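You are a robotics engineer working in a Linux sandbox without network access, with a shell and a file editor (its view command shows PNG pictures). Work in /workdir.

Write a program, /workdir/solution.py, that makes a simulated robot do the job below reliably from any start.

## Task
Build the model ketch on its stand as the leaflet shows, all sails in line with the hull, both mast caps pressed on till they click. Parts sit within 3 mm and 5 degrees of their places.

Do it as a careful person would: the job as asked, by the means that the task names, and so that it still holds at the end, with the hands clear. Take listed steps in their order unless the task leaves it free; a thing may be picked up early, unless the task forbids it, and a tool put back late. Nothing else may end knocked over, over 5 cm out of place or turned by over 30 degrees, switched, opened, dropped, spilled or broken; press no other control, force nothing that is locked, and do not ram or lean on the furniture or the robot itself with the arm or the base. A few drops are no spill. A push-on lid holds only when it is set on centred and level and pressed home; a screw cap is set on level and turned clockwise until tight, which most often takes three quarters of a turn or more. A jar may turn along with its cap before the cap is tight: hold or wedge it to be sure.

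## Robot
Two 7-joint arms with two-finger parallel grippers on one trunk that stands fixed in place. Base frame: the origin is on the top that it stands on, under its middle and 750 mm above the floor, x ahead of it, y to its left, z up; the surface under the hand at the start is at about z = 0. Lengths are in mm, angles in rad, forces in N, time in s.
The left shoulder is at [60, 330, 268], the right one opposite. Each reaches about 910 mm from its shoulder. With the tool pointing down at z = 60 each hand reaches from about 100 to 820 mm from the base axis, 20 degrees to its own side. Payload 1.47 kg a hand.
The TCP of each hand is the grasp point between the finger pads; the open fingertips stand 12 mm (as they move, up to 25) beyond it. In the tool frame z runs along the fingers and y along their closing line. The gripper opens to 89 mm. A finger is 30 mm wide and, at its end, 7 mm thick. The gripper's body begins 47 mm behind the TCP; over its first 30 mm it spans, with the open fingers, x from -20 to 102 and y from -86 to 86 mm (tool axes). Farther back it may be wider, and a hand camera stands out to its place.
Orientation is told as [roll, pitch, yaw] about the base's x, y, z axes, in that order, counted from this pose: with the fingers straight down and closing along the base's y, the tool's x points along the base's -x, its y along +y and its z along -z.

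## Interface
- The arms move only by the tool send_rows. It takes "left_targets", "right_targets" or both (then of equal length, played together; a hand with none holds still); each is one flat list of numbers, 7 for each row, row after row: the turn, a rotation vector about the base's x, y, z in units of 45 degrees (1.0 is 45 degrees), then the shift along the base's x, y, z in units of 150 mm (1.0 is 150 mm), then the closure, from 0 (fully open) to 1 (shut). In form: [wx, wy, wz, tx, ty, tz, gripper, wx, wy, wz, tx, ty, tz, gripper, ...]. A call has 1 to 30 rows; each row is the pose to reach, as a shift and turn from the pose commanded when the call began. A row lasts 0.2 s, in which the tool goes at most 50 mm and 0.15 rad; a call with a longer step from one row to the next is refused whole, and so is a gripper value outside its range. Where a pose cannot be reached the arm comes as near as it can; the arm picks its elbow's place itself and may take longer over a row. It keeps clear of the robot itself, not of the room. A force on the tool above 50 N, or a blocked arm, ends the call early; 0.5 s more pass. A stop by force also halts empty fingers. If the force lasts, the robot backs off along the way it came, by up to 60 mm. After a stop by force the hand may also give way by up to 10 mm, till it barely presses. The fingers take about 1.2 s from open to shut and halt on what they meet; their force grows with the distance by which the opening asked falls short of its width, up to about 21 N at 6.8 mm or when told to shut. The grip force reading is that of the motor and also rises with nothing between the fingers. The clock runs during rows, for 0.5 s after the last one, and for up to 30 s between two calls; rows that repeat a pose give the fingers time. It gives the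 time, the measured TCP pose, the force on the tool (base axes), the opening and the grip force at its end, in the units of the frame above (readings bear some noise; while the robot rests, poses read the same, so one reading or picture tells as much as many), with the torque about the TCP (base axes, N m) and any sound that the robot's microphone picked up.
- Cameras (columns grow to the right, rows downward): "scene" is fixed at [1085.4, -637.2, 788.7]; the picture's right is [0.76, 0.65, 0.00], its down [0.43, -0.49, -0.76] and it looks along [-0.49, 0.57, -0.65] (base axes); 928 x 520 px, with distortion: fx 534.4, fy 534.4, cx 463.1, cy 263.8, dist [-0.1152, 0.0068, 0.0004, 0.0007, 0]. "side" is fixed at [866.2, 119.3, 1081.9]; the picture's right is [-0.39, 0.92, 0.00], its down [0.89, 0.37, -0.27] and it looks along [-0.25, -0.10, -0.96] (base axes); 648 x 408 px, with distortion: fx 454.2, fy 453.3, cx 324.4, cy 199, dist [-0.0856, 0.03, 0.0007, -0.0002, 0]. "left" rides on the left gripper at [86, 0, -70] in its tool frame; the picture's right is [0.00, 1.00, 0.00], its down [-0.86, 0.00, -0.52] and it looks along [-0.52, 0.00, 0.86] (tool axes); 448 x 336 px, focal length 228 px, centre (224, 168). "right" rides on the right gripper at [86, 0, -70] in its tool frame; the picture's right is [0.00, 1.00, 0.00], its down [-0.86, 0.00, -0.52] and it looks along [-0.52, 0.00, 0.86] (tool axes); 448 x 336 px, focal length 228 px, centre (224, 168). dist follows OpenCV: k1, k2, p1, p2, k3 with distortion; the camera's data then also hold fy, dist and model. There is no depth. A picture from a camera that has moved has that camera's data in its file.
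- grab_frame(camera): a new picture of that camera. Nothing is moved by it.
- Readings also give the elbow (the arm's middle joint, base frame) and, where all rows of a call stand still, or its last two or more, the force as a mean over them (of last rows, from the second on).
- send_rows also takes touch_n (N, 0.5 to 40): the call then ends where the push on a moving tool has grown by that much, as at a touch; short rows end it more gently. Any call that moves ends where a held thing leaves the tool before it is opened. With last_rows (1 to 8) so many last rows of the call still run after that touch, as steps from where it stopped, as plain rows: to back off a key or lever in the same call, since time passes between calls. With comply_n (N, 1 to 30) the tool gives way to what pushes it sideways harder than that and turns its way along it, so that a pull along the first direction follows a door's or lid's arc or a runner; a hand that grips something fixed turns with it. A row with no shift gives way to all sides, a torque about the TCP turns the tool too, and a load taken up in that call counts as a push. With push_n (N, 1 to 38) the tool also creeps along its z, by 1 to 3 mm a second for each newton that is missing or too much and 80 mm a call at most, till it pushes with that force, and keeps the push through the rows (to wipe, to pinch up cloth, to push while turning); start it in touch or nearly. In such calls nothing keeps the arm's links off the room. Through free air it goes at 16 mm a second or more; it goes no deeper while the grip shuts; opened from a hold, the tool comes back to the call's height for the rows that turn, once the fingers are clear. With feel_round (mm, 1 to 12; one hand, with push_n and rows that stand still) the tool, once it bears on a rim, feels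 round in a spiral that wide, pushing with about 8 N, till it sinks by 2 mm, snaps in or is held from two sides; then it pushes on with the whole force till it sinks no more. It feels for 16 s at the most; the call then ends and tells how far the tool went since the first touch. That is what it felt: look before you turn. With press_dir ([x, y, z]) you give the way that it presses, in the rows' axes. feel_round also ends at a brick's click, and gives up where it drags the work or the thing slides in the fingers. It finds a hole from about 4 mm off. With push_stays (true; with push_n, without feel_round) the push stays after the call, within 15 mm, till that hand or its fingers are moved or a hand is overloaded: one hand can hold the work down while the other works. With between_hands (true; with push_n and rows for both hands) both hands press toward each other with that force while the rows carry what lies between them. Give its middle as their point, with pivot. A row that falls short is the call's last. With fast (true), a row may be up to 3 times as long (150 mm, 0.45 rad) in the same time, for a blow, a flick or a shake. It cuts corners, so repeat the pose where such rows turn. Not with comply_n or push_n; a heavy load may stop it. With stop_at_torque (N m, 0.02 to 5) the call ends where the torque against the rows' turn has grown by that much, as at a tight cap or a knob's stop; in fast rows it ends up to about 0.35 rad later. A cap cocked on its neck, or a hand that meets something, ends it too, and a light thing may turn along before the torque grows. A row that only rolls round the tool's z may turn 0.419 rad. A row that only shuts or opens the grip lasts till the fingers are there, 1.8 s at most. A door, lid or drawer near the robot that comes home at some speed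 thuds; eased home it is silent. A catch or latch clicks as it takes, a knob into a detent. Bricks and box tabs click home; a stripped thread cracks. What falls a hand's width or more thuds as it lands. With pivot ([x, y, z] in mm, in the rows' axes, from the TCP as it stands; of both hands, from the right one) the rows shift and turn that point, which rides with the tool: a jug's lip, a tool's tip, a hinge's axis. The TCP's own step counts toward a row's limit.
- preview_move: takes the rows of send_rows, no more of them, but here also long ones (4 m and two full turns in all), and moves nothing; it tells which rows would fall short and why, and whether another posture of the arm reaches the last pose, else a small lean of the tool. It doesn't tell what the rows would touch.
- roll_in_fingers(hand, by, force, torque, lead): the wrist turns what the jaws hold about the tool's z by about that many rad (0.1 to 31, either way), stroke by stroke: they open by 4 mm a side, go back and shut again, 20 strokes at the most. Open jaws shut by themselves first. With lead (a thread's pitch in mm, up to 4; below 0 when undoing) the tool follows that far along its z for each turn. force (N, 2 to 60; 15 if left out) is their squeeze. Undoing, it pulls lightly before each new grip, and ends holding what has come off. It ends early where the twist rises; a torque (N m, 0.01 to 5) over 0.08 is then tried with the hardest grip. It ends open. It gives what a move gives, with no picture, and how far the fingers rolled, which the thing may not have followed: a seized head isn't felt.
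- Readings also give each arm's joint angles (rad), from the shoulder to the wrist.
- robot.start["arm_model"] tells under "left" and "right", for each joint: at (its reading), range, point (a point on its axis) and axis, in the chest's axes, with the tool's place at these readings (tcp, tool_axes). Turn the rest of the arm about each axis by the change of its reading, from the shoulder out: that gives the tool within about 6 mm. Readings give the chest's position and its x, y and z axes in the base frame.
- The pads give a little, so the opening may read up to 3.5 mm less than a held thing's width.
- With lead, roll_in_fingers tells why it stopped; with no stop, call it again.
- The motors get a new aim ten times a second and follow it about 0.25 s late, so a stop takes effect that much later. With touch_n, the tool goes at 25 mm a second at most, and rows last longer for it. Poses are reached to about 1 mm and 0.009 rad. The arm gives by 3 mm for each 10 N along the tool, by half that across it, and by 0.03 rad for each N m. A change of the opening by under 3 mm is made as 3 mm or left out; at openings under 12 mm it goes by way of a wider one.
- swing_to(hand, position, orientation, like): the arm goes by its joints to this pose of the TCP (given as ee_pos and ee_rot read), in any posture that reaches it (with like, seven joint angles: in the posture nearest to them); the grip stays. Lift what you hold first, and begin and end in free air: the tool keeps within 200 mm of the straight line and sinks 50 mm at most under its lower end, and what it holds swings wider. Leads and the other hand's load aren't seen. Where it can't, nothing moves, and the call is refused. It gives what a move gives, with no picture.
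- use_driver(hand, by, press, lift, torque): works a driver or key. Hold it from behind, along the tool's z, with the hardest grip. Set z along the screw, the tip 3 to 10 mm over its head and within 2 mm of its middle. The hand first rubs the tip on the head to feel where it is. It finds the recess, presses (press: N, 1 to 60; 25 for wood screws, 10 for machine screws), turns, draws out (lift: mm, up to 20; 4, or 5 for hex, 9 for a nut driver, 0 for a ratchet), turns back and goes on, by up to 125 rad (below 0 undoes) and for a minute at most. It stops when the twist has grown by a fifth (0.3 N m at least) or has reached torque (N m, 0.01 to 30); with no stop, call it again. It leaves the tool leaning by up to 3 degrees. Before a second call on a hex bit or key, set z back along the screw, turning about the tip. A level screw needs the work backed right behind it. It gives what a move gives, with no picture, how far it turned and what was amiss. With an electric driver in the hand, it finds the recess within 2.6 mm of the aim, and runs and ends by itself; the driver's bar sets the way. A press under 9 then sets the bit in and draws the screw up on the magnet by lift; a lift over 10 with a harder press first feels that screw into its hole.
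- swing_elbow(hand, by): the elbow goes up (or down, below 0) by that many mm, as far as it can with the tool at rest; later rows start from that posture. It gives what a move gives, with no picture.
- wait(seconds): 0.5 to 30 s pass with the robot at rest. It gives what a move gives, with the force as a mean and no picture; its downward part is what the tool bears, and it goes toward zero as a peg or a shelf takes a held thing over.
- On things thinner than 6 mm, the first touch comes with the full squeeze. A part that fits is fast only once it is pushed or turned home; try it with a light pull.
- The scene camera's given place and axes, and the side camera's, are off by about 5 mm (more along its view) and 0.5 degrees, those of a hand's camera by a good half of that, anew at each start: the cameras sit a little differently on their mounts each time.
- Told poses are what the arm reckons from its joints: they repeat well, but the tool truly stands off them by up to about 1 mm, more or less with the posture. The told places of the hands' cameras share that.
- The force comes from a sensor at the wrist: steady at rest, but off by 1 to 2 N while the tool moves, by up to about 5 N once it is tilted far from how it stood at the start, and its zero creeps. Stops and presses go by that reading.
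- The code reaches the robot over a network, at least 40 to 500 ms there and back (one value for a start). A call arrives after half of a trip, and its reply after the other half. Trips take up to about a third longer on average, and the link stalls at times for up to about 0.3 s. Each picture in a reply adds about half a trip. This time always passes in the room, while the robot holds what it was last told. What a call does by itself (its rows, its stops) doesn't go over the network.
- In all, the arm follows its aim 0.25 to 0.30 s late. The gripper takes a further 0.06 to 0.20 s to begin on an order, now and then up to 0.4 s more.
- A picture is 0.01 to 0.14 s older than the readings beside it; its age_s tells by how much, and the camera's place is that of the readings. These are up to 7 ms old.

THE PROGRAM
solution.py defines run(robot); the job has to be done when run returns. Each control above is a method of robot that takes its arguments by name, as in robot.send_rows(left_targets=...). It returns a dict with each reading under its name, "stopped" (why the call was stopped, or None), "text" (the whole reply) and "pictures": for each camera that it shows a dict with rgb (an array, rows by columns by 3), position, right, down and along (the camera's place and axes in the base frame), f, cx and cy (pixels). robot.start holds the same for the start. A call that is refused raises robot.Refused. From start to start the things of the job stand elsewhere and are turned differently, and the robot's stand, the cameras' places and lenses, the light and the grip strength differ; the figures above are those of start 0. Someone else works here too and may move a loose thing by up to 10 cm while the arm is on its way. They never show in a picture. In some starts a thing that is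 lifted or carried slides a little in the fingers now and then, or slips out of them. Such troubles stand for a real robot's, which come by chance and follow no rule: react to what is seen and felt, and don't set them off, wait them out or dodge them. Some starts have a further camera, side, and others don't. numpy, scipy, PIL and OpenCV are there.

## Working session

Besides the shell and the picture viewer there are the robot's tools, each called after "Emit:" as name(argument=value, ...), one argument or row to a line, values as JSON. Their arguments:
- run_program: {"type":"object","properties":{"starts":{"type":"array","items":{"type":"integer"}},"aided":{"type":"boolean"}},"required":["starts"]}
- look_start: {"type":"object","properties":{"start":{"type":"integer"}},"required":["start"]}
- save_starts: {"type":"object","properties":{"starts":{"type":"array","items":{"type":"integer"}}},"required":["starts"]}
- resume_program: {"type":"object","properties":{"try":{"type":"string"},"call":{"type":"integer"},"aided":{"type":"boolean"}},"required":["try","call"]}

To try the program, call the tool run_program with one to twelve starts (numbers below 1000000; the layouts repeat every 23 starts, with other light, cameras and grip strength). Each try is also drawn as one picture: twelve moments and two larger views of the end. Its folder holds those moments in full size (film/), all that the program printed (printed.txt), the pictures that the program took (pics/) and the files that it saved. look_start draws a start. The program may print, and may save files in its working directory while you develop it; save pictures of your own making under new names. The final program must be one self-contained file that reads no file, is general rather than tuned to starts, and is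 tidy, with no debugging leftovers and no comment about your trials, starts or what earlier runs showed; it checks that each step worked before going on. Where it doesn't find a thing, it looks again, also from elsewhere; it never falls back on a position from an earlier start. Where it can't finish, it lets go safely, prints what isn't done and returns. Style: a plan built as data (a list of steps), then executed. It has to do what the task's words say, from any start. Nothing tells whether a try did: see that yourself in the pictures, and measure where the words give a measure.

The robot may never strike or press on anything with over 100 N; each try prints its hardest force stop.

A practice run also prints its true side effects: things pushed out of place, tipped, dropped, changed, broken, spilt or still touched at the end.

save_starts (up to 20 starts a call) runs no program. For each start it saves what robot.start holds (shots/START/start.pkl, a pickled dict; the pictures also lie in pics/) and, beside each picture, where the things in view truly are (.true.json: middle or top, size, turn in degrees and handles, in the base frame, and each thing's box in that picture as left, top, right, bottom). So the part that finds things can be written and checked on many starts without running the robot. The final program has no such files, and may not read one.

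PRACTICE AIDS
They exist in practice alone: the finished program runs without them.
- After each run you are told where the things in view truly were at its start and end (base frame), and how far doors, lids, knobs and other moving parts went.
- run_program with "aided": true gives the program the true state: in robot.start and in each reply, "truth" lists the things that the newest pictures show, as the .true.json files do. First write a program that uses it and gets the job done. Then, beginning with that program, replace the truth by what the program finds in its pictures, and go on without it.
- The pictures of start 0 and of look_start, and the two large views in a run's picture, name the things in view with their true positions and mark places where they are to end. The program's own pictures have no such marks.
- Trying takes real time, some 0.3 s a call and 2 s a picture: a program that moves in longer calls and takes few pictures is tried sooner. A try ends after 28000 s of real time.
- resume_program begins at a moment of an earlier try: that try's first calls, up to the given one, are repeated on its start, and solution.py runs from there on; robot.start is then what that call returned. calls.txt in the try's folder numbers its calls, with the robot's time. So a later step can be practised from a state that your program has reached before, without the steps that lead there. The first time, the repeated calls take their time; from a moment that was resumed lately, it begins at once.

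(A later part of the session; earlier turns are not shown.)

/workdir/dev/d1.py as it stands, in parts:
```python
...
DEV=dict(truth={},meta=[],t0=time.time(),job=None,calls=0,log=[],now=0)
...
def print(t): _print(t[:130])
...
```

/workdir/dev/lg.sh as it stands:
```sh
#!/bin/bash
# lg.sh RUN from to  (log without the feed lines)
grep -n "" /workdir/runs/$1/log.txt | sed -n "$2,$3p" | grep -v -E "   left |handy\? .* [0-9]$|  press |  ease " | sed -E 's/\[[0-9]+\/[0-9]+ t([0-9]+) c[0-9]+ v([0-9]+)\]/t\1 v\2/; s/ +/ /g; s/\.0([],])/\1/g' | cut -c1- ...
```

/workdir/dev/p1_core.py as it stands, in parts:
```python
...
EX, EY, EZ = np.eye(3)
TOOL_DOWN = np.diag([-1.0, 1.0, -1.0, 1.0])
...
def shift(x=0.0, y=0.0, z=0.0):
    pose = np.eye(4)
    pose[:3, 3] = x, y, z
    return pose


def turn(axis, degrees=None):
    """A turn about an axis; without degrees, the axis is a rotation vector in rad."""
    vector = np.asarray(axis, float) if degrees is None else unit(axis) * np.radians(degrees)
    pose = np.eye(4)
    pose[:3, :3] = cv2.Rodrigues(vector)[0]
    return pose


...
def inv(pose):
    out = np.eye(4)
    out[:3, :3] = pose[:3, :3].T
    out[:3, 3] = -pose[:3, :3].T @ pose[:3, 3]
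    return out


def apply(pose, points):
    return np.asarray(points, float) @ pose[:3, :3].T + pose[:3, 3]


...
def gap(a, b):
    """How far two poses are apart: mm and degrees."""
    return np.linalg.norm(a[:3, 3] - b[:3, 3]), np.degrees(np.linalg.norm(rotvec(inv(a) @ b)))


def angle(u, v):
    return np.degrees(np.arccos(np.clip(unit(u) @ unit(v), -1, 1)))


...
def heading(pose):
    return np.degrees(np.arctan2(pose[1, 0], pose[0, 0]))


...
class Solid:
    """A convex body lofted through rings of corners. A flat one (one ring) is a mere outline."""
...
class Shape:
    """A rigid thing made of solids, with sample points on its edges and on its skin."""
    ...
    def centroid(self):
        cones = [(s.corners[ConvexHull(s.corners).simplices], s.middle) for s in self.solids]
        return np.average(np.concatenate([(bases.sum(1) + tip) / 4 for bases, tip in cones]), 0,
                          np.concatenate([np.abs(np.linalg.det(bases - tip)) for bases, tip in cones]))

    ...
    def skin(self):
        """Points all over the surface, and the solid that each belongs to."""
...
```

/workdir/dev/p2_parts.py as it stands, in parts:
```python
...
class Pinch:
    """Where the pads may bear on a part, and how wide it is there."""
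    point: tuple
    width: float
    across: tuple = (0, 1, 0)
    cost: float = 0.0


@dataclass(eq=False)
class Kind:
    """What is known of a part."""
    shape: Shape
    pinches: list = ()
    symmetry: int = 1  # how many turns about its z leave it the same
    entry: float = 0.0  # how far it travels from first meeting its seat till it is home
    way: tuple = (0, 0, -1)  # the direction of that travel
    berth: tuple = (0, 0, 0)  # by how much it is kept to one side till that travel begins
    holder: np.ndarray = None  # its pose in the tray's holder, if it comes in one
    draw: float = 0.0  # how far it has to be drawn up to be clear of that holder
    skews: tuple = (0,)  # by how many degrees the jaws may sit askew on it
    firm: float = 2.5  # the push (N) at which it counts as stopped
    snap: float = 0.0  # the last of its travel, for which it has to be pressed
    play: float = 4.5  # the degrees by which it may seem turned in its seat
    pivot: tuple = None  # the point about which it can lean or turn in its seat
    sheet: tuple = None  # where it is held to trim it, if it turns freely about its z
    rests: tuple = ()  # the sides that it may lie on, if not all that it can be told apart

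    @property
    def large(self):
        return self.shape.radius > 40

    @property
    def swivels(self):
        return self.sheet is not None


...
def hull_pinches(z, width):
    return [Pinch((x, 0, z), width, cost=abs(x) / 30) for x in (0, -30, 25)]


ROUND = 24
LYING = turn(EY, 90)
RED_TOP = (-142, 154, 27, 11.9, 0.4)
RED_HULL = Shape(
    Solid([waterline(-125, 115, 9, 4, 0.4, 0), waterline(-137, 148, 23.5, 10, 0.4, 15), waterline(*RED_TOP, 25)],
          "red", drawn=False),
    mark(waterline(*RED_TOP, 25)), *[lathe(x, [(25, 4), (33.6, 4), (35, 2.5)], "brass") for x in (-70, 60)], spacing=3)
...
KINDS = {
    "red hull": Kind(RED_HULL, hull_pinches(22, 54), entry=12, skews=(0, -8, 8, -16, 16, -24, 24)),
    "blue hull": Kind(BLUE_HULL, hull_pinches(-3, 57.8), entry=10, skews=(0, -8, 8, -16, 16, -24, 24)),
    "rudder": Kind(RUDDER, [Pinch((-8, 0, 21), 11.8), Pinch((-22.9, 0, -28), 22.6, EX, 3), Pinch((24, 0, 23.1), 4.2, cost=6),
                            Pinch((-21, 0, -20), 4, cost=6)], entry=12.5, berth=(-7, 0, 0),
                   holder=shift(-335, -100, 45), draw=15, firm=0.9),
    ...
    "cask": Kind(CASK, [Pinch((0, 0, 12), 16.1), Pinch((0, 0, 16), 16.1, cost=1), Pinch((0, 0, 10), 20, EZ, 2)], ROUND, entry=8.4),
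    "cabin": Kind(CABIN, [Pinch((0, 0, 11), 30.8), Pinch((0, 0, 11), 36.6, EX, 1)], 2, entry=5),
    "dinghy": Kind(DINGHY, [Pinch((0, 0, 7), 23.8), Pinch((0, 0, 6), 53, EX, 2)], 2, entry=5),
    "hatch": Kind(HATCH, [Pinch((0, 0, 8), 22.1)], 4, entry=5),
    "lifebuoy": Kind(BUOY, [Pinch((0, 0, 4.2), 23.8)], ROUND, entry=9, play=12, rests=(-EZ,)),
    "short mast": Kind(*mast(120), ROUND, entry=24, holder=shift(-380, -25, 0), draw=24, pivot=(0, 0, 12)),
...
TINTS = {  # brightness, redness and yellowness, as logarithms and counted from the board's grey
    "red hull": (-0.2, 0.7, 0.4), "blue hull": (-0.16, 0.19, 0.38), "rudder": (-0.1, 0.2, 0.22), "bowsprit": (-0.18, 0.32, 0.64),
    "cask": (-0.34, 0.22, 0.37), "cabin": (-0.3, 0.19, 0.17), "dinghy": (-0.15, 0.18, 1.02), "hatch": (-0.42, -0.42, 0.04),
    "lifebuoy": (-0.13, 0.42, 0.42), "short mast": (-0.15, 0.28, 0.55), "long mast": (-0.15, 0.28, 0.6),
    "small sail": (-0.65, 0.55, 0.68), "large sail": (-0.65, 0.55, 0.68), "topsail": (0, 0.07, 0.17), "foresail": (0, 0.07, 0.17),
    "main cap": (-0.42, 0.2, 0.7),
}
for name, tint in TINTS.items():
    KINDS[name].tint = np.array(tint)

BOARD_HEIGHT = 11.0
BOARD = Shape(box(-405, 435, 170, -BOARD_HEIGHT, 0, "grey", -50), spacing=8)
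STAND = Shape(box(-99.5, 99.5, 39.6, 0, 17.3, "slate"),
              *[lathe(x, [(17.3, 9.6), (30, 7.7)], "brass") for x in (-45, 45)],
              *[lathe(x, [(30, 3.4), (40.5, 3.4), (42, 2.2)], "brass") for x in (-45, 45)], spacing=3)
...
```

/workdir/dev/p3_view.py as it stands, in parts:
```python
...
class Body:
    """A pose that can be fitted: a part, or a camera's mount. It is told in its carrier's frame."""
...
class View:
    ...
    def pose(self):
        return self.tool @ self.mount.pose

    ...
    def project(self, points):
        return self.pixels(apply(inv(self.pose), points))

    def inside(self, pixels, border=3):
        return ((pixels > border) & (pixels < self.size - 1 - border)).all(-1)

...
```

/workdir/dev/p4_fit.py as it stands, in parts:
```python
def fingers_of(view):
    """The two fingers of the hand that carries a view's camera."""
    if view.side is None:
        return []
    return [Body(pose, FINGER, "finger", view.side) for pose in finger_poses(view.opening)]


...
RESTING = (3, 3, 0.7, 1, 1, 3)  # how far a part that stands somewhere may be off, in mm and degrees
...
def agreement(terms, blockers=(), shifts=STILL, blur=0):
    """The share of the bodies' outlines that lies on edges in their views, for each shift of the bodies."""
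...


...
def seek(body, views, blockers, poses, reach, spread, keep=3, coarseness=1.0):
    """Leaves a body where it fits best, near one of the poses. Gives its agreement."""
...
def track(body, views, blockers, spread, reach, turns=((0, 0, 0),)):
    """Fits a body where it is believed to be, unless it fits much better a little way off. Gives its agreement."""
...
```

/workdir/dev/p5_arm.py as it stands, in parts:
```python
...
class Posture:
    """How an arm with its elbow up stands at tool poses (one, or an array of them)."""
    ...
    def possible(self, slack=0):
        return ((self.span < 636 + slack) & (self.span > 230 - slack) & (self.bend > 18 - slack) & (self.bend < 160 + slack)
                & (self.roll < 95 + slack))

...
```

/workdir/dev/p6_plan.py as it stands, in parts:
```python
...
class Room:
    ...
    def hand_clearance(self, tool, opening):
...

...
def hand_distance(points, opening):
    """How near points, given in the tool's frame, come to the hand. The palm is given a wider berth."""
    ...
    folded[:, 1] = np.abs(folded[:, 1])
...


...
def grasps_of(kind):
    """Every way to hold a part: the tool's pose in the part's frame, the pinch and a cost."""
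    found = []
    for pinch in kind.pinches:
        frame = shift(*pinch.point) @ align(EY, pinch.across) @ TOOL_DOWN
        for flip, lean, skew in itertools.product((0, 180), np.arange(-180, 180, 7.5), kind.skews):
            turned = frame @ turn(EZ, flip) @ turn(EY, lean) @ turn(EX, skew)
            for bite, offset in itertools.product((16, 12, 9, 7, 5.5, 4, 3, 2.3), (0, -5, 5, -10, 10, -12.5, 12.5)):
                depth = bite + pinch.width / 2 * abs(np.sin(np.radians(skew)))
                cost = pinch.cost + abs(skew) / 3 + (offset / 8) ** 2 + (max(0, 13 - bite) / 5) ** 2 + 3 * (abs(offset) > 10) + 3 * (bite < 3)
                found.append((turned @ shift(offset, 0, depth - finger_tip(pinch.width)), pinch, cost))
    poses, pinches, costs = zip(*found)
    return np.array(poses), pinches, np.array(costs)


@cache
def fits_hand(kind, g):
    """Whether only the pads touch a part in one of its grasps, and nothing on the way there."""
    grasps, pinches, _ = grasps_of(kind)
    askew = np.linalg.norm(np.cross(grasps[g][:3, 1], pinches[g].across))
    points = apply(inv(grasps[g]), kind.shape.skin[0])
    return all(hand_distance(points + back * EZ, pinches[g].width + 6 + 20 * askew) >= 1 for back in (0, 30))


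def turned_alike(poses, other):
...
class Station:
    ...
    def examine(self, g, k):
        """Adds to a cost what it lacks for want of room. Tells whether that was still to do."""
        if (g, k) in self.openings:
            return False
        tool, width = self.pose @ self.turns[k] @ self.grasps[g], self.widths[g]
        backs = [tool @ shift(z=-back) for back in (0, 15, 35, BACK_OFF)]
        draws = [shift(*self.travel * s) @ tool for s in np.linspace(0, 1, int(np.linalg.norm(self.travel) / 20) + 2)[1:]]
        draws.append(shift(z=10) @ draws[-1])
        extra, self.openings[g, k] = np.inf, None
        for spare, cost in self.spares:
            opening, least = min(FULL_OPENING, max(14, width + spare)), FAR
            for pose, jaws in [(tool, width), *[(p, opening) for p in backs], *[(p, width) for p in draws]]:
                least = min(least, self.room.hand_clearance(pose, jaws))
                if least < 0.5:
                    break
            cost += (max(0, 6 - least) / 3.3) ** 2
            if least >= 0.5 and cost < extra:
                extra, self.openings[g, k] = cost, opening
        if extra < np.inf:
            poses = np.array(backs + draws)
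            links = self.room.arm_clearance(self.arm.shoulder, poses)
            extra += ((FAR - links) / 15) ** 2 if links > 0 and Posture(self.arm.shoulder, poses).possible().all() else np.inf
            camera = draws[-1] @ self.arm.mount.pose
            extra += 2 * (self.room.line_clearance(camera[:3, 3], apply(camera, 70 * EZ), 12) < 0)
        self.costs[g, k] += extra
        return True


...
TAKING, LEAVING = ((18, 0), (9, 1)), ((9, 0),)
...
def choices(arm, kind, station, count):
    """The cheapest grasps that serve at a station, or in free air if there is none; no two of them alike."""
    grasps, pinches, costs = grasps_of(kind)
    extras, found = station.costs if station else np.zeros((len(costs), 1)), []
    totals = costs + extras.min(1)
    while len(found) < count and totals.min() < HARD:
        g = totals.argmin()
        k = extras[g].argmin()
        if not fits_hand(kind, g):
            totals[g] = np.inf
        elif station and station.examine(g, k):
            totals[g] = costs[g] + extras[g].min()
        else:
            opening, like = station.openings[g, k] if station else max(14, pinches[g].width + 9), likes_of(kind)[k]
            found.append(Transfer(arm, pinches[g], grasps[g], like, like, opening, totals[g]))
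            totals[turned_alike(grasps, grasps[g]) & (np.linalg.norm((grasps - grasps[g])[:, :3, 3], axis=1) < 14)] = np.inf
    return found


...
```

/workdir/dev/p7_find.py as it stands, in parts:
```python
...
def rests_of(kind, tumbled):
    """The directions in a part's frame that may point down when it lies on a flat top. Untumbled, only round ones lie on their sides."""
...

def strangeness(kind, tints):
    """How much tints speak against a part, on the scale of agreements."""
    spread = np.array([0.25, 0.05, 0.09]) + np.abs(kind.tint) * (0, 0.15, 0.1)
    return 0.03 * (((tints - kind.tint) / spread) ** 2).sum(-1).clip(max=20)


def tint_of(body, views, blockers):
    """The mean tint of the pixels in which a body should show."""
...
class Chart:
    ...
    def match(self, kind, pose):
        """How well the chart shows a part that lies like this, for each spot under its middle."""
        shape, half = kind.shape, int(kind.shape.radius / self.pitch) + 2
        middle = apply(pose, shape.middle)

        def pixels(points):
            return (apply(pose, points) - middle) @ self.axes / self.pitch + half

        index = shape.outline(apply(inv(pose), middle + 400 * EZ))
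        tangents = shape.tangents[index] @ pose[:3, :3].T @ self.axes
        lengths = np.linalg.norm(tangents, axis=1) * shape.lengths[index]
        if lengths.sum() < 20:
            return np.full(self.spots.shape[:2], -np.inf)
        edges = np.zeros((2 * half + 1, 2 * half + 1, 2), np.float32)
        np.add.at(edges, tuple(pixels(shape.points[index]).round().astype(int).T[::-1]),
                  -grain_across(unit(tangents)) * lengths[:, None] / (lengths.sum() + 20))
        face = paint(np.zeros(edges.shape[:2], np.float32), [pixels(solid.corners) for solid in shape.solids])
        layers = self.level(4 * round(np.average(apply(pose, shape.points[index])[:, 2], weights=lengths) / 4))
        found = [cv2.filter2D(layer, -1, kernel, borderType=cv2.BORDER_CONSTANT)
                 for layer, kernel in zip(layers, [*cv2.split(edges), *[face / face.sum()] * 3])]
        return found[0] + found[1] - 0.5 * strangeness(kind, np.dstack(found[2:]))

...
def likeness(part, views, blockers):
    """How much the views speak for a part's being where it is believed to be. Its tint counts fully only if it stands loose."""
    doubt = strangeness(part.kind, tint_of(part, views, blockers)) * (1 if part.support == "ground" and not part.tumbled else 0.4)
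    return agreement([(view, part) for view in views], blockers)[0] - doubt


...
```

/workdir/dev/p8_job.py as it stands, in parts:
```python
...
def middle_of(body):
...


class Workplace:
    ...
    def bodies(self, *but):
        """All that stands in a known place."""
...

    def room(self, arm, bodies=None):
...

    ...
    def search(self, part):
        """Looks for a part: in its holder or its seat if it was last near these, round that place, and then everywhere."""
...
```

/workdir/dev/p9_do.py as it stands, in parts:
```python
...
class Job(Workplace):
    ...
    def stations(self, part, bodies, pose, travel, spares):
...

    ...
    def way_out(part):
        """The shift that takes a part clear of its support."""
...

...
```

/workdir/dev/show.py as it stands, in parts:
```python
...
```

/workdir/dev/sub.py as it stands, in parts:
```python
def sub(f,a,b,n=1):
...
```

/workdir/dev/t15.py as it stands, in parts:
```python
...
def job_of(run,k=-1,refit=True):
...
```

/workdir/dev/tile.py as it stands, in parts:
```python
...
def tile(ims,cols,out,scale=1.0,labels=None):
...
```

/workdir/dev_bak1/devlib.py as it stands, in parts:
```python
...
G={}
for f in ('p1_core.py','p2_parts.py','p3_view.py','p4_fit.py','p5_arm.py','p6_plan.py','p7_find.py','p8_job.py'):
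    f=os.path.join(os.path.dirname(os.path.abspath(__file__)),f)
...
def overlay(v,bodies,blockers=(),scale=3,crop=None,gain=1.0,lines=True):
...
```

```bash
cd /workdir; dev/lg.sh 030_start7 15 400 | grep -i -B1 -A3 "dinghy" | grep -v "^--" | head -36; echo; dev/lg.sh 030_start1 15 400 | grep -i  "blue\|SETBACK\|stopover\|search" | head -40
```

```text
22:t192 v19 lead 0.69 0.00
23:t192 v19 examined dinghy ground 2 views 0.66 (0.69) at [557.9 164. 19.6] hd 106.9 tilt 0.3 TRUE [558, 165, 19] 107.0 0
24:t192 v19 handy? dinghy 19
25:t192 v19 stopovers [14] enough 20
26:t192 v19 take dinghy left cost 5.7 tilt 0 grasp [ 5. 0. 28.9] z [ 0. 0. -1.] x [1. 0. 0.] open 41.8
27:t216 v20 hover 0.66 at [557.9 164. 19.6] hd -73.2 tilt 0.3 TRUE [558, 165, 19] 107.0 0
28:t222 v21 gripped 23.5 force [-0.1 0.9 0.1]
29:t225 v23 held [0.54 0.55] gain [ 0. -0.01] opening 23.5 moved [ 0. -0. 0.1] [-0.1 0. -0.1] force [ 0.1 0.5 -0.1]
31:t235 v23 STOPPED stopped in row 7 (left hand): the held thing left the tool; the commanded pose is now the 
32:t235 v23 SETBACK the dinghy slipped out
33:t249 v25 review 0.66 [0.1 0.1]
42:t288 v27 lead 0.56 0.34
43:t288 v27 examined mizzen cap ground 2 views 0.56 (0.56) at [671.5 -76.5 18.8] hd 75.5 tilt 89.7 TRUE [672, -76, 18] -97.0 87
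172:t811 v98 error hatch [-0.4 -0.2 0.1] 0.9 [-0.7 -0.2 -0.5]
173:t811 v98 == fit dinghy
174:t822 v101 search dinghy 3 views [0.63, 0.23, 0.14, 0.08, 0.07, 0.05]
175:t847 v103 lead 0.44 0.50
176:t847 v103 examined dinghy ground 2 views 0.55 (0.57) at [448.4 150.1 17.3] hd 149.8 tilt 171.9 TRUE [448, 150, 19] -28.0 180
177:t847 v103 SETBACK no grasp serves for the dinghy
178:t871 v105 review 0.40 [0. 0.]
179:t892 v107 lead 0.43 0.44
180:t899 v108 lead 0.44 0.51
181:t899 v108 examined dinghy ground 3 views 0.56 (0.58) at [447.7 150. 18. ] hd -29.2 tilt 171.0 TRUE [448, 150, 19] -28.0 180
182:t899 v108 handy? dinghy None
183:t899 v108 stopovers [] enough 23
184:t921 v110 lead 0.53 0.42
185:t921 v110 examined dinghy ground 2 views 0.53 (0.53) at [446.1 146.6 20.2] hd -28.2 tilt 154.6 TRUE [448, 150, 19] -28.0 180
186:t921 v110 SETBACK no grasp serves for the dinghy
187:t944 v112 review 0.41 [0.3 0.1]
188:t958 v114 lead 0.41 0.36
189:t958 v114 examined dinghy ground 2 views 0.39 (0.41) at [446.2 147.1 19.7] hd -26.9 tilt 154.2 TRUE [448, 150, 19] -28.0 180
190:t958 v114 handy? dinghy None
191:t976 v116 lead 0.37 0.40
192:t990 v117 lead 0.48 0.36
193:t990 v117 examined dinghy ground 3 views 0.52 (0.55) at [447.6 150.2 18. ] hd 150.6 tilt 170.2 TRUE [448, 150, 19] -28.0 180
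194:t990 v117 SETBACK no grasp serves for the dinghy

25:t183 v19 stopovers [27] enough 32
44:t276 v26 stopovers [23, 22, 21, 24, 70, 71, 74, 72] enough 22
72:t430 v42 == fit blue hull
74:t456 v44 examined blue hull ground 2 views 0.56 (0.57) at [725.3 179.4 34.1] hd 90.1 tilt 0.9 TRUE [725, 181, 34] 90.0 0
75:t456 v44 take blue hull left cost 0.4 tilt 1 grasp [0. 0. 6.2] z [ 0. 0. -1.] x [-1. 0. 0.] open 75.8
79:t471 v47 SETBACK the blue hull slipped out
81:t502 v52 search blue hull 3 views [0.59, 0.35, 0.33, -0.1]
83:t527 v54 examined blue hull ground 2 views 0.58 (0.58) at [725.1 181.8 33.9] hd 89.4 tilt 0.1 TRUE [725, 183, 34] 89.0 0
84:t527 v54 take blue hull left cost 0.5 tilt 0 grasp [0. 0. 6.2] z [ 0. 0. -1.] x [-1. 0. 0.] open 75.8
89:t546 v58 SETBACK the blue hull slipped out
91:t576 v63 search blue hull 3 views [0.52, 0.33, 0.25, 0.04]
93:t601 v65 examined blue hull ground 2 views 0.43 (0.43) at [727.5 188.1 33.7] hd 87.9 tilt 179.0 TRUE [720, 189, 34] 88.0 0
94:t601 v65 SETBACK no grasp serves for the blue hull
97:t627 v69 examined blue hull ground 2 views 0.58 (0.59) at [720.6 188.4 34.6] hd 87.9 tilt 0.3 TRUE [720, 189, 34] 88.0 0
101:t652 v72 examined blue hull ground 3 views 0.57 (0.57) at [720.2 187.9 33.9] hd 87.7 tilt 0.5 TRUE [720, 189, 34] 88.0 0
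102:t652 v72 take blue hull left cost 0.2 tilt 1 grasp [0. 0. 6.2] z [ 0. 0. -1.] x [-1. 0. 0.] open 75.8
116:t702 v81 examined blue hull seat 2 views 0.63 (0.63) at [550.1 -61. 87.3] hd 89.9 tilt 0.5 TRUE [550, -60, 88] 90.0 0
117:t702 v81 error blue hull [-0.6 -0.2 -0.8] 0.6 [ 0.4 -0.4 0.1]
```

```bash
cd /workdir/dev; python show.py 030_start10 '(40,41),(42,43),(43,43),(44,44),(45,45),(46,46)' 'blue hull' 1 448 336 1 3; grep -n "" ../runs/030_start10/log.txt | sed -n 65,68p | cut -c1-150; grep -n "blue hull" ../runs/030_start10/log.txt | head -5 | cut -c1-150
```

```text
65:[553/109 t465 c230 v37] == fit blue hull
66:[568/110 t495 c246 v39]     lead 0.56 0.23
67:[568/110 t495 c246 v39]   examined blue hull ground 2 views 0.56 (0.56) at [807.6 275.8  33.9] hd -95.2 tilt 0.2 TRUE [808.0, 275.0, 34.0] -95.0 0
68:[569/110 t495 c246 v39]   take blue hull left cost 23.0 tilt 54 grasp [-28.3  -2.8  10.9] z [-0.76  0.28 -0.59] x [-0.61  0.    0.79] open 75.8
7:[192/23 t181 c102 v17] found blue hull 0.48 at [807.6 275.6  34.8] hd -95.3 tilt 0.3 TRUE [808.0, 275.0, 34.0] -95.0 0
18:[282/47 t231 c114 v19]   examined blue hull ground 2 views 0.56 (0.57) at [807.4 275.8  34.6] hd -95.1 tilt 0.4 TRUE [808.0, 275.0, 34.0] -95.0 0
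19:[283/48 t231 c114 v19]   handy? blue hull 22
65:[553/109 t465 c230 v37] == fit blue hull
67:[568/110 t495 c246 v39]   examined blue hull ground 2 views 0.56 (0.56) at [807.6 275.8  33.9] hd -95.2 tilt 0.2 TRUE [808.0, 275.0, 34.0] -95.0 0
```

View /workdir/v/a.png

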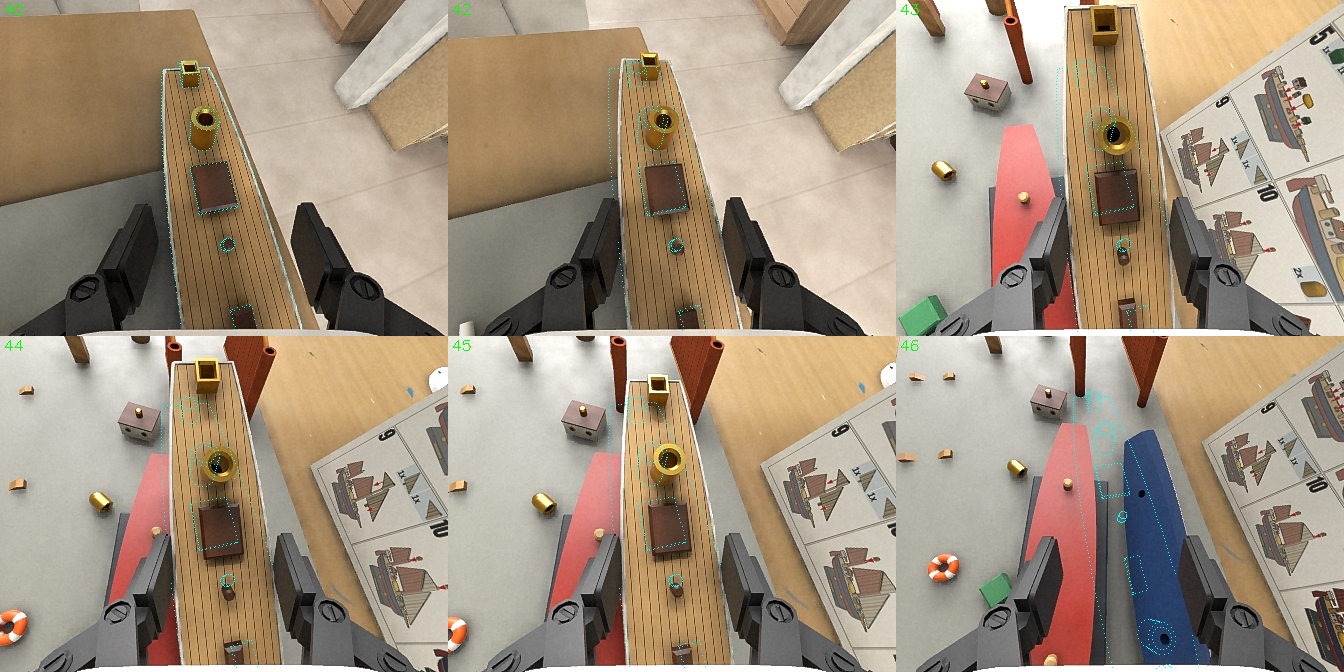

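```bash
cd /workdir/dev; cat > t33.py <<'E'
from t28 import *
job=job_of('030_start5',37);p=job.parts['lifebuoy']
for s in job.stations(p,job.bodies(p),p.pose,job.way_out(p),TAKING):
    g,pi,c=grasps_of(p.kind);T=c+s.costs.min(1);print(s.arm.side,np.isfinite(T).sum(),T.min())
    for i in np.argsort(T)[:5]:
        k=s.costs[i].argmin();tool=p.pose@s.turns[k]@g[i];P=Posture(s.arm.shoulder,tool)
        s.examine(i,k);print('  ',round(T[i],1),'tilt',round(angle(tool[:3,2],-EZ)),apply(inv(g[i]),pi[i].point).round(1),'span',P.span.round(),fits_hand(p.kind,i),s.costs[i,k],s.room.hand_clearance(tool,23.8))
for t in (15,22.5,30,37.5,45,52):
    az=np.degrees(np.arctan2(-77+330,856-60))
    tool=shift(856,-77,15)@turn(EZ,az)@turn(EY,-t)@TOOL_DOWN@shift(z=-22)
    print(t,Posture(job.arms[1].shoulder,tool).span.round(),Posture(job.arms[1].shoulder,tool).bend.round())
for n,k in KINDS.items(): print(n,k.shape.centroid.round(1),[r.round(1).tolist() for r in rests_of(k,True)])
E
python t33.py
```

```text
left 0 inf
   inf tilt 180 [-0.   0.   8.9] span 963.0 True inf -296.4631388607297
   inf tilt 180 [5.  0.  8.9] span 959.0 True inf -296.45972919780945
   inf tilt 180 [-5.   0.   8.9] span 967.0 True inf -296.4598988023481
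   inf tilt 180 [10.   0.   8.9] span 955.0 True inf -296.45950319353705
   inf tilt 180 [-10.    0.    8.9] span 970.0 True inf -296.46330846526837
right 16 18.183004562329696
   18.2 tilt 37 [-12.5   0.   22.6] span 630.0 True inf 0.8343208915958513
   18.2 tilt 37 [-12.5   0.   22.6] span 630.0 True inf 0.8343208915958513
   18.8 tilt 45 [-12.5   0.   22.6] span 630.0 True inf 0.7421351329798647
   18.8 tilt 45 [-12.5   0.   22.6] span 630.0 True inf 0.7421351329798647
   18.8 tilt 45 [12.5 -0.  22.6] span 630.0 True inf 0.7421351329798682
15 692.0 61.0
22.5 663.0 52.0
30 638.0 32.0
37.5 617.0 15.0
45 614.0 6.0
52 671.0 23.0
red hull [-3.4 -0.  14.8] [[-0.0, 0.0, -1.0], [-0.0, -0.7, -0.7], [-0.0, 0.7, -0.7], [0.0, 0.4, 0.9], [-0.0, -0.4, 0.9]]
blue hull [-3.1  0.  -9.4] [[0.0, 0.0, -1.0], [-0.0, 1.0, -0.1], [-0.0, -1.0, -0.1], [0.0, 0.7, 0.7], [-0.0, -0.7, 0.7], [0.0, 0.0, 1.0]]
rudder [-12.9  -0.    3.5] [[0.0, 1.0, -0.1], [-0.0, -1.0, -0.1], [-1.0, 0.0, 0.2], [-0.0, -0.0, 1.0], [0.8, 0.1, -0.6]]
bowsprit [40.1  0.   0. ] [[-0.0, -0.0, -1.0]]
cask [ 0.  -0.   9.8] [[0.7, -0.7, 0.0], [0.0, 0.0, -1.0], [-0.0, -0.0, 1.0]]
cabin [-0.  -0.   9.9] [[-0.0, -0.0, -1.0], [-0.0, 1.0, -0.0], [0.0, -0.6, 0.8], [0.5, -0.0, 0.9], [-0.0, 0.0, 1.0], [-1.0, 0.0, -0.0]]
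dinghy [-0.   0.   7.2] [[-0.0, -0.0, -1.0], [0.0, -0.4, 0.9], [-0.0, 0.9, 0.5], [0.0, 1.0, -0.0]]
hatch [-0.   0.   6.9] [[-0.0, -0.0, -1.0], [0.0, 0.0, 1.0], [0.0, -1.0, 0.0]]
lifebuoy [ 0.  -0.   4.2] [[-0.0, -0.0, -1.0]]
short mast [ 0.  0. 60.] [[1.0, -0.2, 0.0]]
long mast [-0.  0. 98.] [[-0.9, -0.5, -0.0]]
small sail [-24.6  -0.   46.7] [[-0.1, -1.0, 0.0], [-0.1, 1.0, -0.0], [1.0, -0.2, -0.0], [-0.2, 0.0, -1.0]]
large sail [-44.2  -0.   57.7] [[-0.0, -1.0, 0.0], [-0.0, 1.0, -0.0], [-0.1, 0.2, -1.0]]
topsail [-14.3   0.   33.3] [[-0.1, 1.0, -0.0], [-0.1, -1.0, 0.0], [1.0, -0.2, 0.0], [-0.5, -0.2, -0.9], [-0.5, 0.2, -0.9]]
foresail [ 6.7  0.  61.8] [[0.0, -1.0, -0.0], [-0.0, 1.0, -0.0]]
mizzen cap [ 0.  -0.   8.2] [[0.7, 0.7, -0.0], [0.0, 0.0, -1.0], [0.0, 0.0, 1.0]]
main cap [ 0.  -0.   8.2] [[0.7, 0.7, -0.0], [0.0, 0.0, -1.0], [0.0, 0.0, 1.0]]
```

```bash
cd /workdir; cat > dev/stats.py <<'E'
import re,glob,sys,collections,numpy as np
S=collections.defaultdict(lambda:collections.defaultdict(list))
for f in sum((glob.glob('/workdir/runs/%s_*/log.txt'%r) for r in sys.argv[1].split(',')),[]):
    cur=None;ex={}
    for l in open(f):
        m=re.search(r'examined (.*?) (ground|holder|seat) \d views (\S+)',l)
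        if m: S[m[1]][m[2]].append(float(m[3]));ex[m[1]]=float(m[3])
        m=re.search(r'take (.*?) (left|right)',l)
        if m: cur=m[1]
        m=re.search(r'hover (\S+)',l)
        if m: S[cur]['hover'].append(float(m[1]))
        m=re.search(r'held \[\s*(\S+)',l)
        if m: S[cur]['held'].append(float(m[1]))
for n,d in S.items():
    print('%-11s'%n,' | '.join('%s %s'%(k,' '.join('%.2f'%x for x in np.percentile(v,(0,10,30,50,100)))) for k,v in d.items()))
E
python dev/stats.py 028,029,030
```

```text
mizzen cap  ground 0.52 0.53 0.56 0.58 0.69 | hover 0.24 0.34 0.48 0.51 0.63 | held 0.17 0.25 0.33 0.39 0.62 | seat -0.11 0.45 0.49 0.51 0.58
main cap    ground 0.12 0.49 0.57 0.59 0.71 | hover 0.40 0.41 0.45 0.49 0.57 | held 0.28 0.34 0.36 0.40 0.60 | seat -0.13 -0.05 0.45 0.49 0.64
red hull    ground 0.05 0.30 0.44 0.81 0.87 | hover 0.03 0.17 0.34 0.86 0.89 | held 0.01 0.21 0.33 0.84 0.88 | seat -0.08 0.11 0.79 0.83 0.86
blue hull   ground 0.14 0.15 0.38 0.55 0.58 | hover 0.53 0.58 0.65 0.67 0.70 | held 0.05 0.59 0.68 0.70 0.78 | seat -0.21 -0.16 0.58 0.61 0.63
rudder      holder 0.61 0.61 0.63 0.67 0.68 | hover 0.54 0.58 0.63 0.65 0.71 | held 0.51 0.56 0.59 0.62 0.71 | seat 0.47 0.51 0.56 0.61 0.67
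bowsprit    holder 0.66 0.66 0.67 0.68 0.72 | hover 0.66 0.66 0.67 0.68 0.69 | held 0.55 0.58 0.60 0.62 0.71 | seat 0.42 0.46 0.55 0.59 0.65
cask        ground -0.49 0.46 0.57 0.59 0.67 | hover 0.32 0.41 0.51 0.55 0.59 | held 0.26 0.33 0.42 0.46 0.61 | seat 0.27 0.30 0.32 0.37 0.51
hatch       ground 0.08 0.31 0.59 0.61 0.66 | hover 0.52 0.53 0.58 0.60 0.61 | held 0.11 0.48 0.56 0.61 0.72 | seat -0.23 -0.13 0.35 0.52 0.59
dinghy      ground 0.12 0.51 0.56 0.66 0.75 | hover 0.51 0.58 0.63 0.63 0.71 | held 0.38 0.44 0.49 0.51 0.68 | seat 0.45 0.51 0.53 0.55 0.60
cabin       ground 0.36 0.44 0.45 0.46 0.58 | hover 0.39 0.43 0.48 0.56 0.64 | held 0.39 0.44 0.50 0.56 0.68 | seat 0.29 0.34 0.42 0.49 0.57
lifebuoy    ground 0.37 0.43 0.50 0.52 0.56 | hover 0.38 0.43 0.46 0.47 0.52 | held 0.00 0.40 0.44 0.49 0.58 | seat 0.30 0.33 0.44 0.53 0.58
short mast  holder 0.54 0.57 0.58 0.60 0.63 | hover 0.46 0.52 0.57 0.60 0.63 | held 0.42 0.46 0.49 0.55 0.65 | seat 0.53 0.56 0.56 0.57 0.59
long mast   holder 0.64 0.66 0.67 0.68 0.69 | hover 0.47 0.48 0.57 0.66 0.69 | held 0.50 0.53 0.60 0.67 0.70 | seat 0.58 0.61 0.63 0.65 0.72
small sail  holder 0.70 0.70 0.71 0.71 0.74 | hover 0.74 0.75 0.76 0.76 0.80 | held 0.59 0.65 0.67 0.69 0.74 | seat 0.58 0.60 0.61 0.62 0.68
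large sail  holder 0.70 0.73 0.74 0.74 0.79 | hover 0.58 0.61 0.72 0.73 0.80 | held 0.33 0.57 0.64 0.68 0.82 | seat 0.56 0.58 0.61 0.64 0.69
topsail     holder 0.69 0.70 0.71 0.72 0.74 | hover 0.70 0.73 0.74 0.74 0.75 | held 0.55 0.57 0.60 0.65 0.72 | seat 0.60 0.64 0.66 0.67 0.71
foresail    holder 0.50 0.58 0.65 0.68 0.72 | hover 0.60 0.65 0.67 0.70 0.73 | held 0.60 0.61 0.65 0.67 0.74 | seat 0.54 0.55 0.61 0.65 0.70
```

```bash
cd /workdir/dev; cp -r /workdir/dev /workdir/dev_bak3; cat sub.py; cat > e1.py <<'E'
from sub import sub
# --- pinches carry their skews
sub('p2_parts.py','''    across: tuple = (0, 1, 0)
    cost: float = 0.0
''','''    across: tuple = (0, 1, 0)
    cost: float = 0.0
    skews: tuple = (0,)  # by how many degrees the jaws may sit askew on it, to fetch the part from afar
''')
sub('p2_parts.py','''    skews: tuple = (0,)  # by how many degrees the jaws may sit askew on it
    firm''','''    firm''')
sub('p2_parts.py','''    rests: tuple = ()  # the sides that it may lie on, if not all that it can be told apart
''','''    rests: tuple = ()  # the sides that it may lie on, if not all on which it is steady
    sure: float = 0.42  # the likeness from which no better fit need be looked for
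    tints: np.ndarray = None  # seen from above and from below
''')
sub('p2_parts.py','''    return [Pinch((x, 0, z), width, cost=abs(x) / 30) for x in (0, -30, 25)]''',
'''    return [Pinch((-3, 0, z), width, skews=range(-24, 25, 8)), *[Pinch((x, 0, z), width, cost=3) for x in (-28, 22)]]''')
sub('p2_parts.py','''entry=12, skews=(0, -8, 8, -16, 16, -24, 24)),''','''entry=12, sure=0.6),''')
sub('p2_parts.py','''entry=10, skews=(0, -8, 8, -16, 16, -24, 24)),''','''entry=10, sure=0.48),''')
sub('p2_parts.py','''EX, 1)], 2, entry=5),''','''EX, 1)], 2, entry=5, sure=0.36),''')
sub('p2_parts.py','''entry=9, play=12, rests=(-EZ,)),''','''entry=9, play=12, rests=(-EZ,), sure=0.36),''')
sub('p2_parts.py','''ROUND = 24
''','''ROUND = 24
SIDES = (EY, -EY)
''')
sub('p2_parts.py','''Pinch((-22.9, 0, -28), 22.6, EX, 3), Pinch((24, 0, 23.1), 4.2, cost=6),
                            Pinch((-21, 0, -20), 4, cost=6)]''','''*[Pinch((-22.9, y, -28), 22.6, EX, 3) for y in (-2, 2)],
                            Pinch((24, 0, 23.1), 4.2, cost=6), Pinch((-21, 0, -20), 4, cost=6)]''')
sub('p2_parts.py','''for name, tint in TINTS.items():
    KINDS[name].tint = np.array(tint)
''','''UNDERSIDE_TINTS = {"blue hull": (-0.9, -0.45, -0.9)}
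for name, tint in TINTS.items():
    KINDS[name].tints = np.array([tint, UNDERSIDE_TINTS.get(name, tint)])
''')
sub('p6_plan.py','np.arange(-180, 180, 7.5), kind.skews)','np.arange(-180, 180, 7.5), pinch.skews)')
sub('p6_plan.py','''@cache
def fits_hand(kind, g):
    """Whether only the pads touch a part in one of its grasps, and nothing on the way there."""
    grasps, pinches, _ = grasps_of(kind)
    askew = np.linalg.norm(np.cross(grasps[g][:3, 1], pinches[g].across))
    points = apply(inv(grasps[g]), kind.shape.skin[0])
    return all(hand_distance(points + back * EZ, pinches[g].width + 6 + 20 * askew) >= 1 for back in (0, 30))
''','''@cache
def skews_of(kind):
    """For each grasp of a part, the sine of the angle by which the jaws sit askew."""
    grasps, pinches, _ = grasps_of(kind)
    return np.linalg.norm(np.cross(grasps[:, :3, 1], [pinch.across for pinch in pinches]), axis=1).round(3)


@cache
def fits_hand(kind, g):
    """Whether only the pads touch a part in one of its grasps, and nothing on the way there."""
    grasps, pinches, _ = grasps_of(kind)
    points = apply(inv(grasps[g]), kind.shape.skin[0])
    return all(hand_distance(points + back * EZ, pinches[g].width + 6 + 20 * skews_of(kind)[g]) >= 1 for back in (0, 30))
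''')
sub('p6_plan.py','''    totals = costs + extras.min(1)
    while len(found)''','''    totals = np.where(skews_of(kind) > 0, np.inf, costs + extras.min(1))
    while len(found)''')
sub('p6_plan.py','''Posture(self.arm.shoulder, poses).possible().all()''','''Posture(self.arm.shoulder, poses).possible(3).all()''')
sub('p5_arm.py','''(self.span < 636 + slack) & (self.span > 230 - slack) & (self.bend > 18 - slack)''','''(self.span < 640 + slack) & (self.span > 230 - slack) & (self.bend > 17 - slack)''')
# --- tints by side
sub('p7_find.py','''def strangeness(kind, tints):
    """How much tints speak against a part, on the scale of agreements."""
    spread = np.array([0.25, 0.05, 0.09]) + np.abs(kind.tint) * (0, 0.15, 0.1)
    return 0.03 * (((tints - kind.tint) / spread) ** 2).sum(-1).clip(max=20)
''','''def strangeness(kind, pose, tints):
    """How much tints speak against a part that lies like this, on the scale of agreements."""
    under = np.clip(0.5 - pose[2, 2], 0, 1)
    tint = (1 - under, under) @ kind.tints
    spread = np.array([0.25, 0.05, 0.09]) + np.abs(tint) * (0, 0.15, 0.1) + np.ptp(kind.tints, axis=0) * under * (1.1 - under)
    return 0.03 * (((tints - tint) / spread) ** 2).sum(-1).clip(max=20)
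''')
sub('p7_find.py','strangeness(kind, np.dstack(found[2:]))','strangeness(kind, pose, np.dstack(found[2:]))')
sub('p7_find.py','strangeness(part.kind, tint_of(part, views, blockers))','strangeness(part.kind, part.pose, tint_of(part, views, blockers))')
E
python e1.py; cat > t35.py <<'E'
from t28 import *
job=job_of('030_start10',52);p=job.parts['blue hull'];print(DEV['truth']['blue upper hull'])
r=job.parts['red hull'];r.pose=shift(651,-65,58)@turn(EZ,77)@shift(*-r.shape.middle)
best=[]
for roll in (131,-131):
    p.pose=shift(555,-52,32)@turn(EZ,83)@turn(EX,roll)@shift(*-p.shape.middle);V=job.views[52:60];p.support='ground';p.tumbled=True
    V=[v for v in V if v.inside(v.project(middle_of(p)),10)]
    best.append((seek(p,V,job.bodies(p),[p.pose],(8,8,4),(3,3,3,4,4,4)),p.pose))
sc,p.pose=max(best,key=first);print([b[0] for b in best],middle_of(p),angle(p.pose[:3,2],EZ))
for v in V: print(tint_of(p,[v],job.bodies(p)).round(2),agreement([(v,p)],job.bodies(p)).round(2),likeness(p,[v],job.bodies(p)).round(2))
from devlib import overlay,tile
tile([overlay(v,[p,r],fingers_of(v),1,(448,336),1.25,True) for v in V[:3]],3,'/workdir/v/a.png',1,[0,1,2])
E
python t35.py
```

```text
def sub(f,a,b,n=1):
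    s=open(f).read();assert s.count(a)>=1,(f,a);open(f,'w').write(s.replace(a,b) if n==0 else s.replace(a,b,n))
{'name': 'blue upper hull', 'centre': [555.0, -52.0, 32.0], 'size': [321.0, 58.0, 46.0], 'yaw': 83.0, 'tilt': 131, 'foot_top_z': [-5.0, 69.0]}
[np.float64(0.19705137585817695), np.float64(0.5348918032914999)] [554.75 -53.39  31.66] 129.49601665489502
[-0.67 -0.29 -0.56] [0.55] 0.52
[-0.51 -0.32 -0.61] [0.58] 0.55
[-0.53 -0.33 -0.62] [0.54] 0.51
[-0.79 -0.33 -0.62] [0.52] 0.51
[-0.47 -0.28 -0.55] [0.49] 0.44
[-0.49 -0.28 -0.53] [0.51] 0.47
[-0.41 -0.34 -0.64] [0.45] 0.41
```

View /workdir/v/a.png

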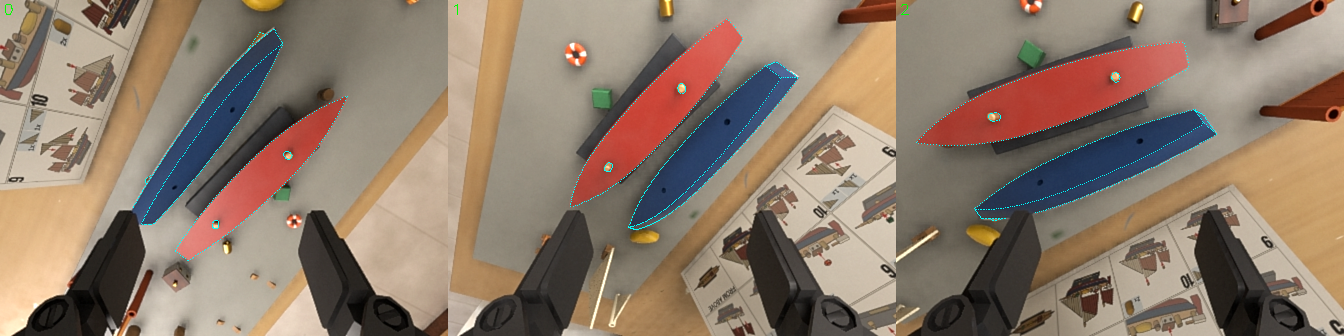

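```bash
cd /workdir/dev; cat > t36.py <<'E'
from t28 import *
job=job_of('030_start10',52);r=job.parts['red hull'];V=job.views[52:58]
print('stand was',job.stand.pose[:3,3].round(1),heading(job.stand.pose))
st=Body(job.stand.pose,Shape(*STAND.solids,*[Solid(apply(r.seat,s.corners).reshape(2,-1,3)) for s in RED_HULL.solids[1:] if 0]))
r.pose=shift(651,-65,58)@turn(EZ,77)@shift(*-r.shape.middle);print(seek(r,V,[],[r.pose],(4,4,2),RESTING))
job.stand.pose=r.pose@inv(r.seat);print(agreement([(v,job.stand) for v in V],[r]),job.stand.pose[:3,3].round(1),heading(job.stand.pose))
b=Body(job.board.pose,BOARD);print(track(b,V,[r],(5,5,.5,.1,.1,1),(40,40,0),[(0,0,a) for a in range(-14,15,2)]),gap(b.pose,job.board.pose))
E
python t36.py; grep -h "review" ../runs/02[6-9]*/log.txt ../runs/030*/log.txt | awk '{print $6,$7,$8,$9}' | sort | awk '$1<0.5 || substr($2,2)+0>1.5' | head -20; grep -o '"name": "[^"]*"' ../shots/0/*scene*.true.json ../shots/0/pics/*scene*.true.json 2>/dev/null | sed 's/.*name": //' | tr '\n' ' '
```

```text
stand was [599.9 -65.2  11.4] 90.16633029731096
0.8349212966260392
[0.54] [650.5 -70.3  10.9] 77.1376941090546
0.780596285438855 (np.float64(1.3062858522948544), np.float64(0.10318822233941509))
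0.04 [0.3 0.2] 
0.04 [0.9 0.2] 
0.05 [0.2 0.2] 
0.05 [0.3 0.2] 
0.05 [0.5 0.2] 
0.05 [0.7 0.2] 
0.05 [0.8 0.2] 
0.15 [0.1 0.1] 
0.16 [0.1 0.2] 
0.16 [0.2 0.2] 
0.16 [0.4 0. ]
0.16 [0.5 0.1] 
0.16 [0.7 0.1] 
0.20 [0.9 0.7] 
0.28 [0.1 0. ]
0.29 [0.3 0.1] 
0.30 [0.3 0.1] 
0.31 [0.2 0.1] 
0.32 [0.6 0. ]
0.33 [0. 0.1] 
"red lower hull" "blue upper hull" "rudder" "bowsprit" "deck cabin" "lifebuoy" "water cask" "dinghy" "fore hatch" "long mast" "short mast" "large sail" "topsail" "small sail" "foresail" "mast cap" 
```

```bash
cd /workdir; cat > dev/stats2.py <<'E'
import re,glob,sys,collections,numpy as np
S=collections.defaultdict(list);M=collections.Counter()
for f in sys.argv[1:]:
    for l in open('/workdir/runs/%s/log.txt'%f):
        m=re.search(r'== (.*)',l)
        if m: cur=m[1]
        m=re.search(r'  seat (\S+) (\S+) (\S+) (MOVED)?',l)
        if m: S[cur].append(max(float(m[1]),float(m[3])));M[cur]+=bool(m[4])
for n,v in S.items(): print('%-16s'%n,len(v),np.percentile(v,(0,10,50,100)).round(2),M[n])
E
python dev/stats2.py 030_start1 030_start14 029_start3 029_start6 029_start11 029_start0 029_start2
```

```text
fit red hull     28 [0.61 0.66 0.72 0.76] 0
fit blue hull    23 [0.37 0.81 0.82 0.84] 0
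fit rudder       28 [0.5  0.53 0.6  0.72] 0
fit bowsprit     28 [0.59 0.61 0.64 0.7 ] 0
fit cask         28 [0.61 0.62 0.67 0.75] 0
fit hatch        28 [0.6  0.62 0.68 0.72] 0
fit dinghy       28 [0.57 0.63 0.66 0.72] 0
fit cabin        28 [0.46 0.5  0.62 0.72] 0
fit lifebuoy     28 [0.47 0.49 0.52 0.61] 0
fit short mast   28 [0.5  0.53 0.64 0.68] 0
fit long mast    28 [0.51 0.52 0.55 0.69] 0
fit small sail   28 [0.14 0.41 0.49 0.54] 0
fit large sail   27 [0.37 0.4  0.61 0.69] 0
fit topsail      28 [0.26 0.33 0.48 0.61] 0
fit foresail     29 [0.45 0.46 0.56 0.62] 0
fit mizzen cap   16 [0.28 0.33 0.46 0.62] 0
fit main cap     18 [-0.04  0.02  0.42  0.58] 1
check rudder     6 [0.56 0.56 0.56 0.63] 0
check bowsprit   6 [0.54 0.54 0.56 0.59] 0
check cask       6 [0.55 0.56 0.6  0.62] 0
check hatch      6 [0.52 0.52 0.56 0.59] 0
check dinghy     6 [0.55 0.56 0.58 0.6 ] 0
check cabin      6 [0.59 0.6  0.62 0.65] 0
check lifebuoy   6 [0.46 0.48 0.5  0.51] 0
check foresail   6 [0.45 0.45 0.5  0.53] 0
trim small sail  3 [0.48 0.48 0.48 0.58] 0
trim topsail     2 [0.48 0.49 0.52 0.57] 0
trim large sail  4 [0.51 0.52 0.55 0.62] 0
```

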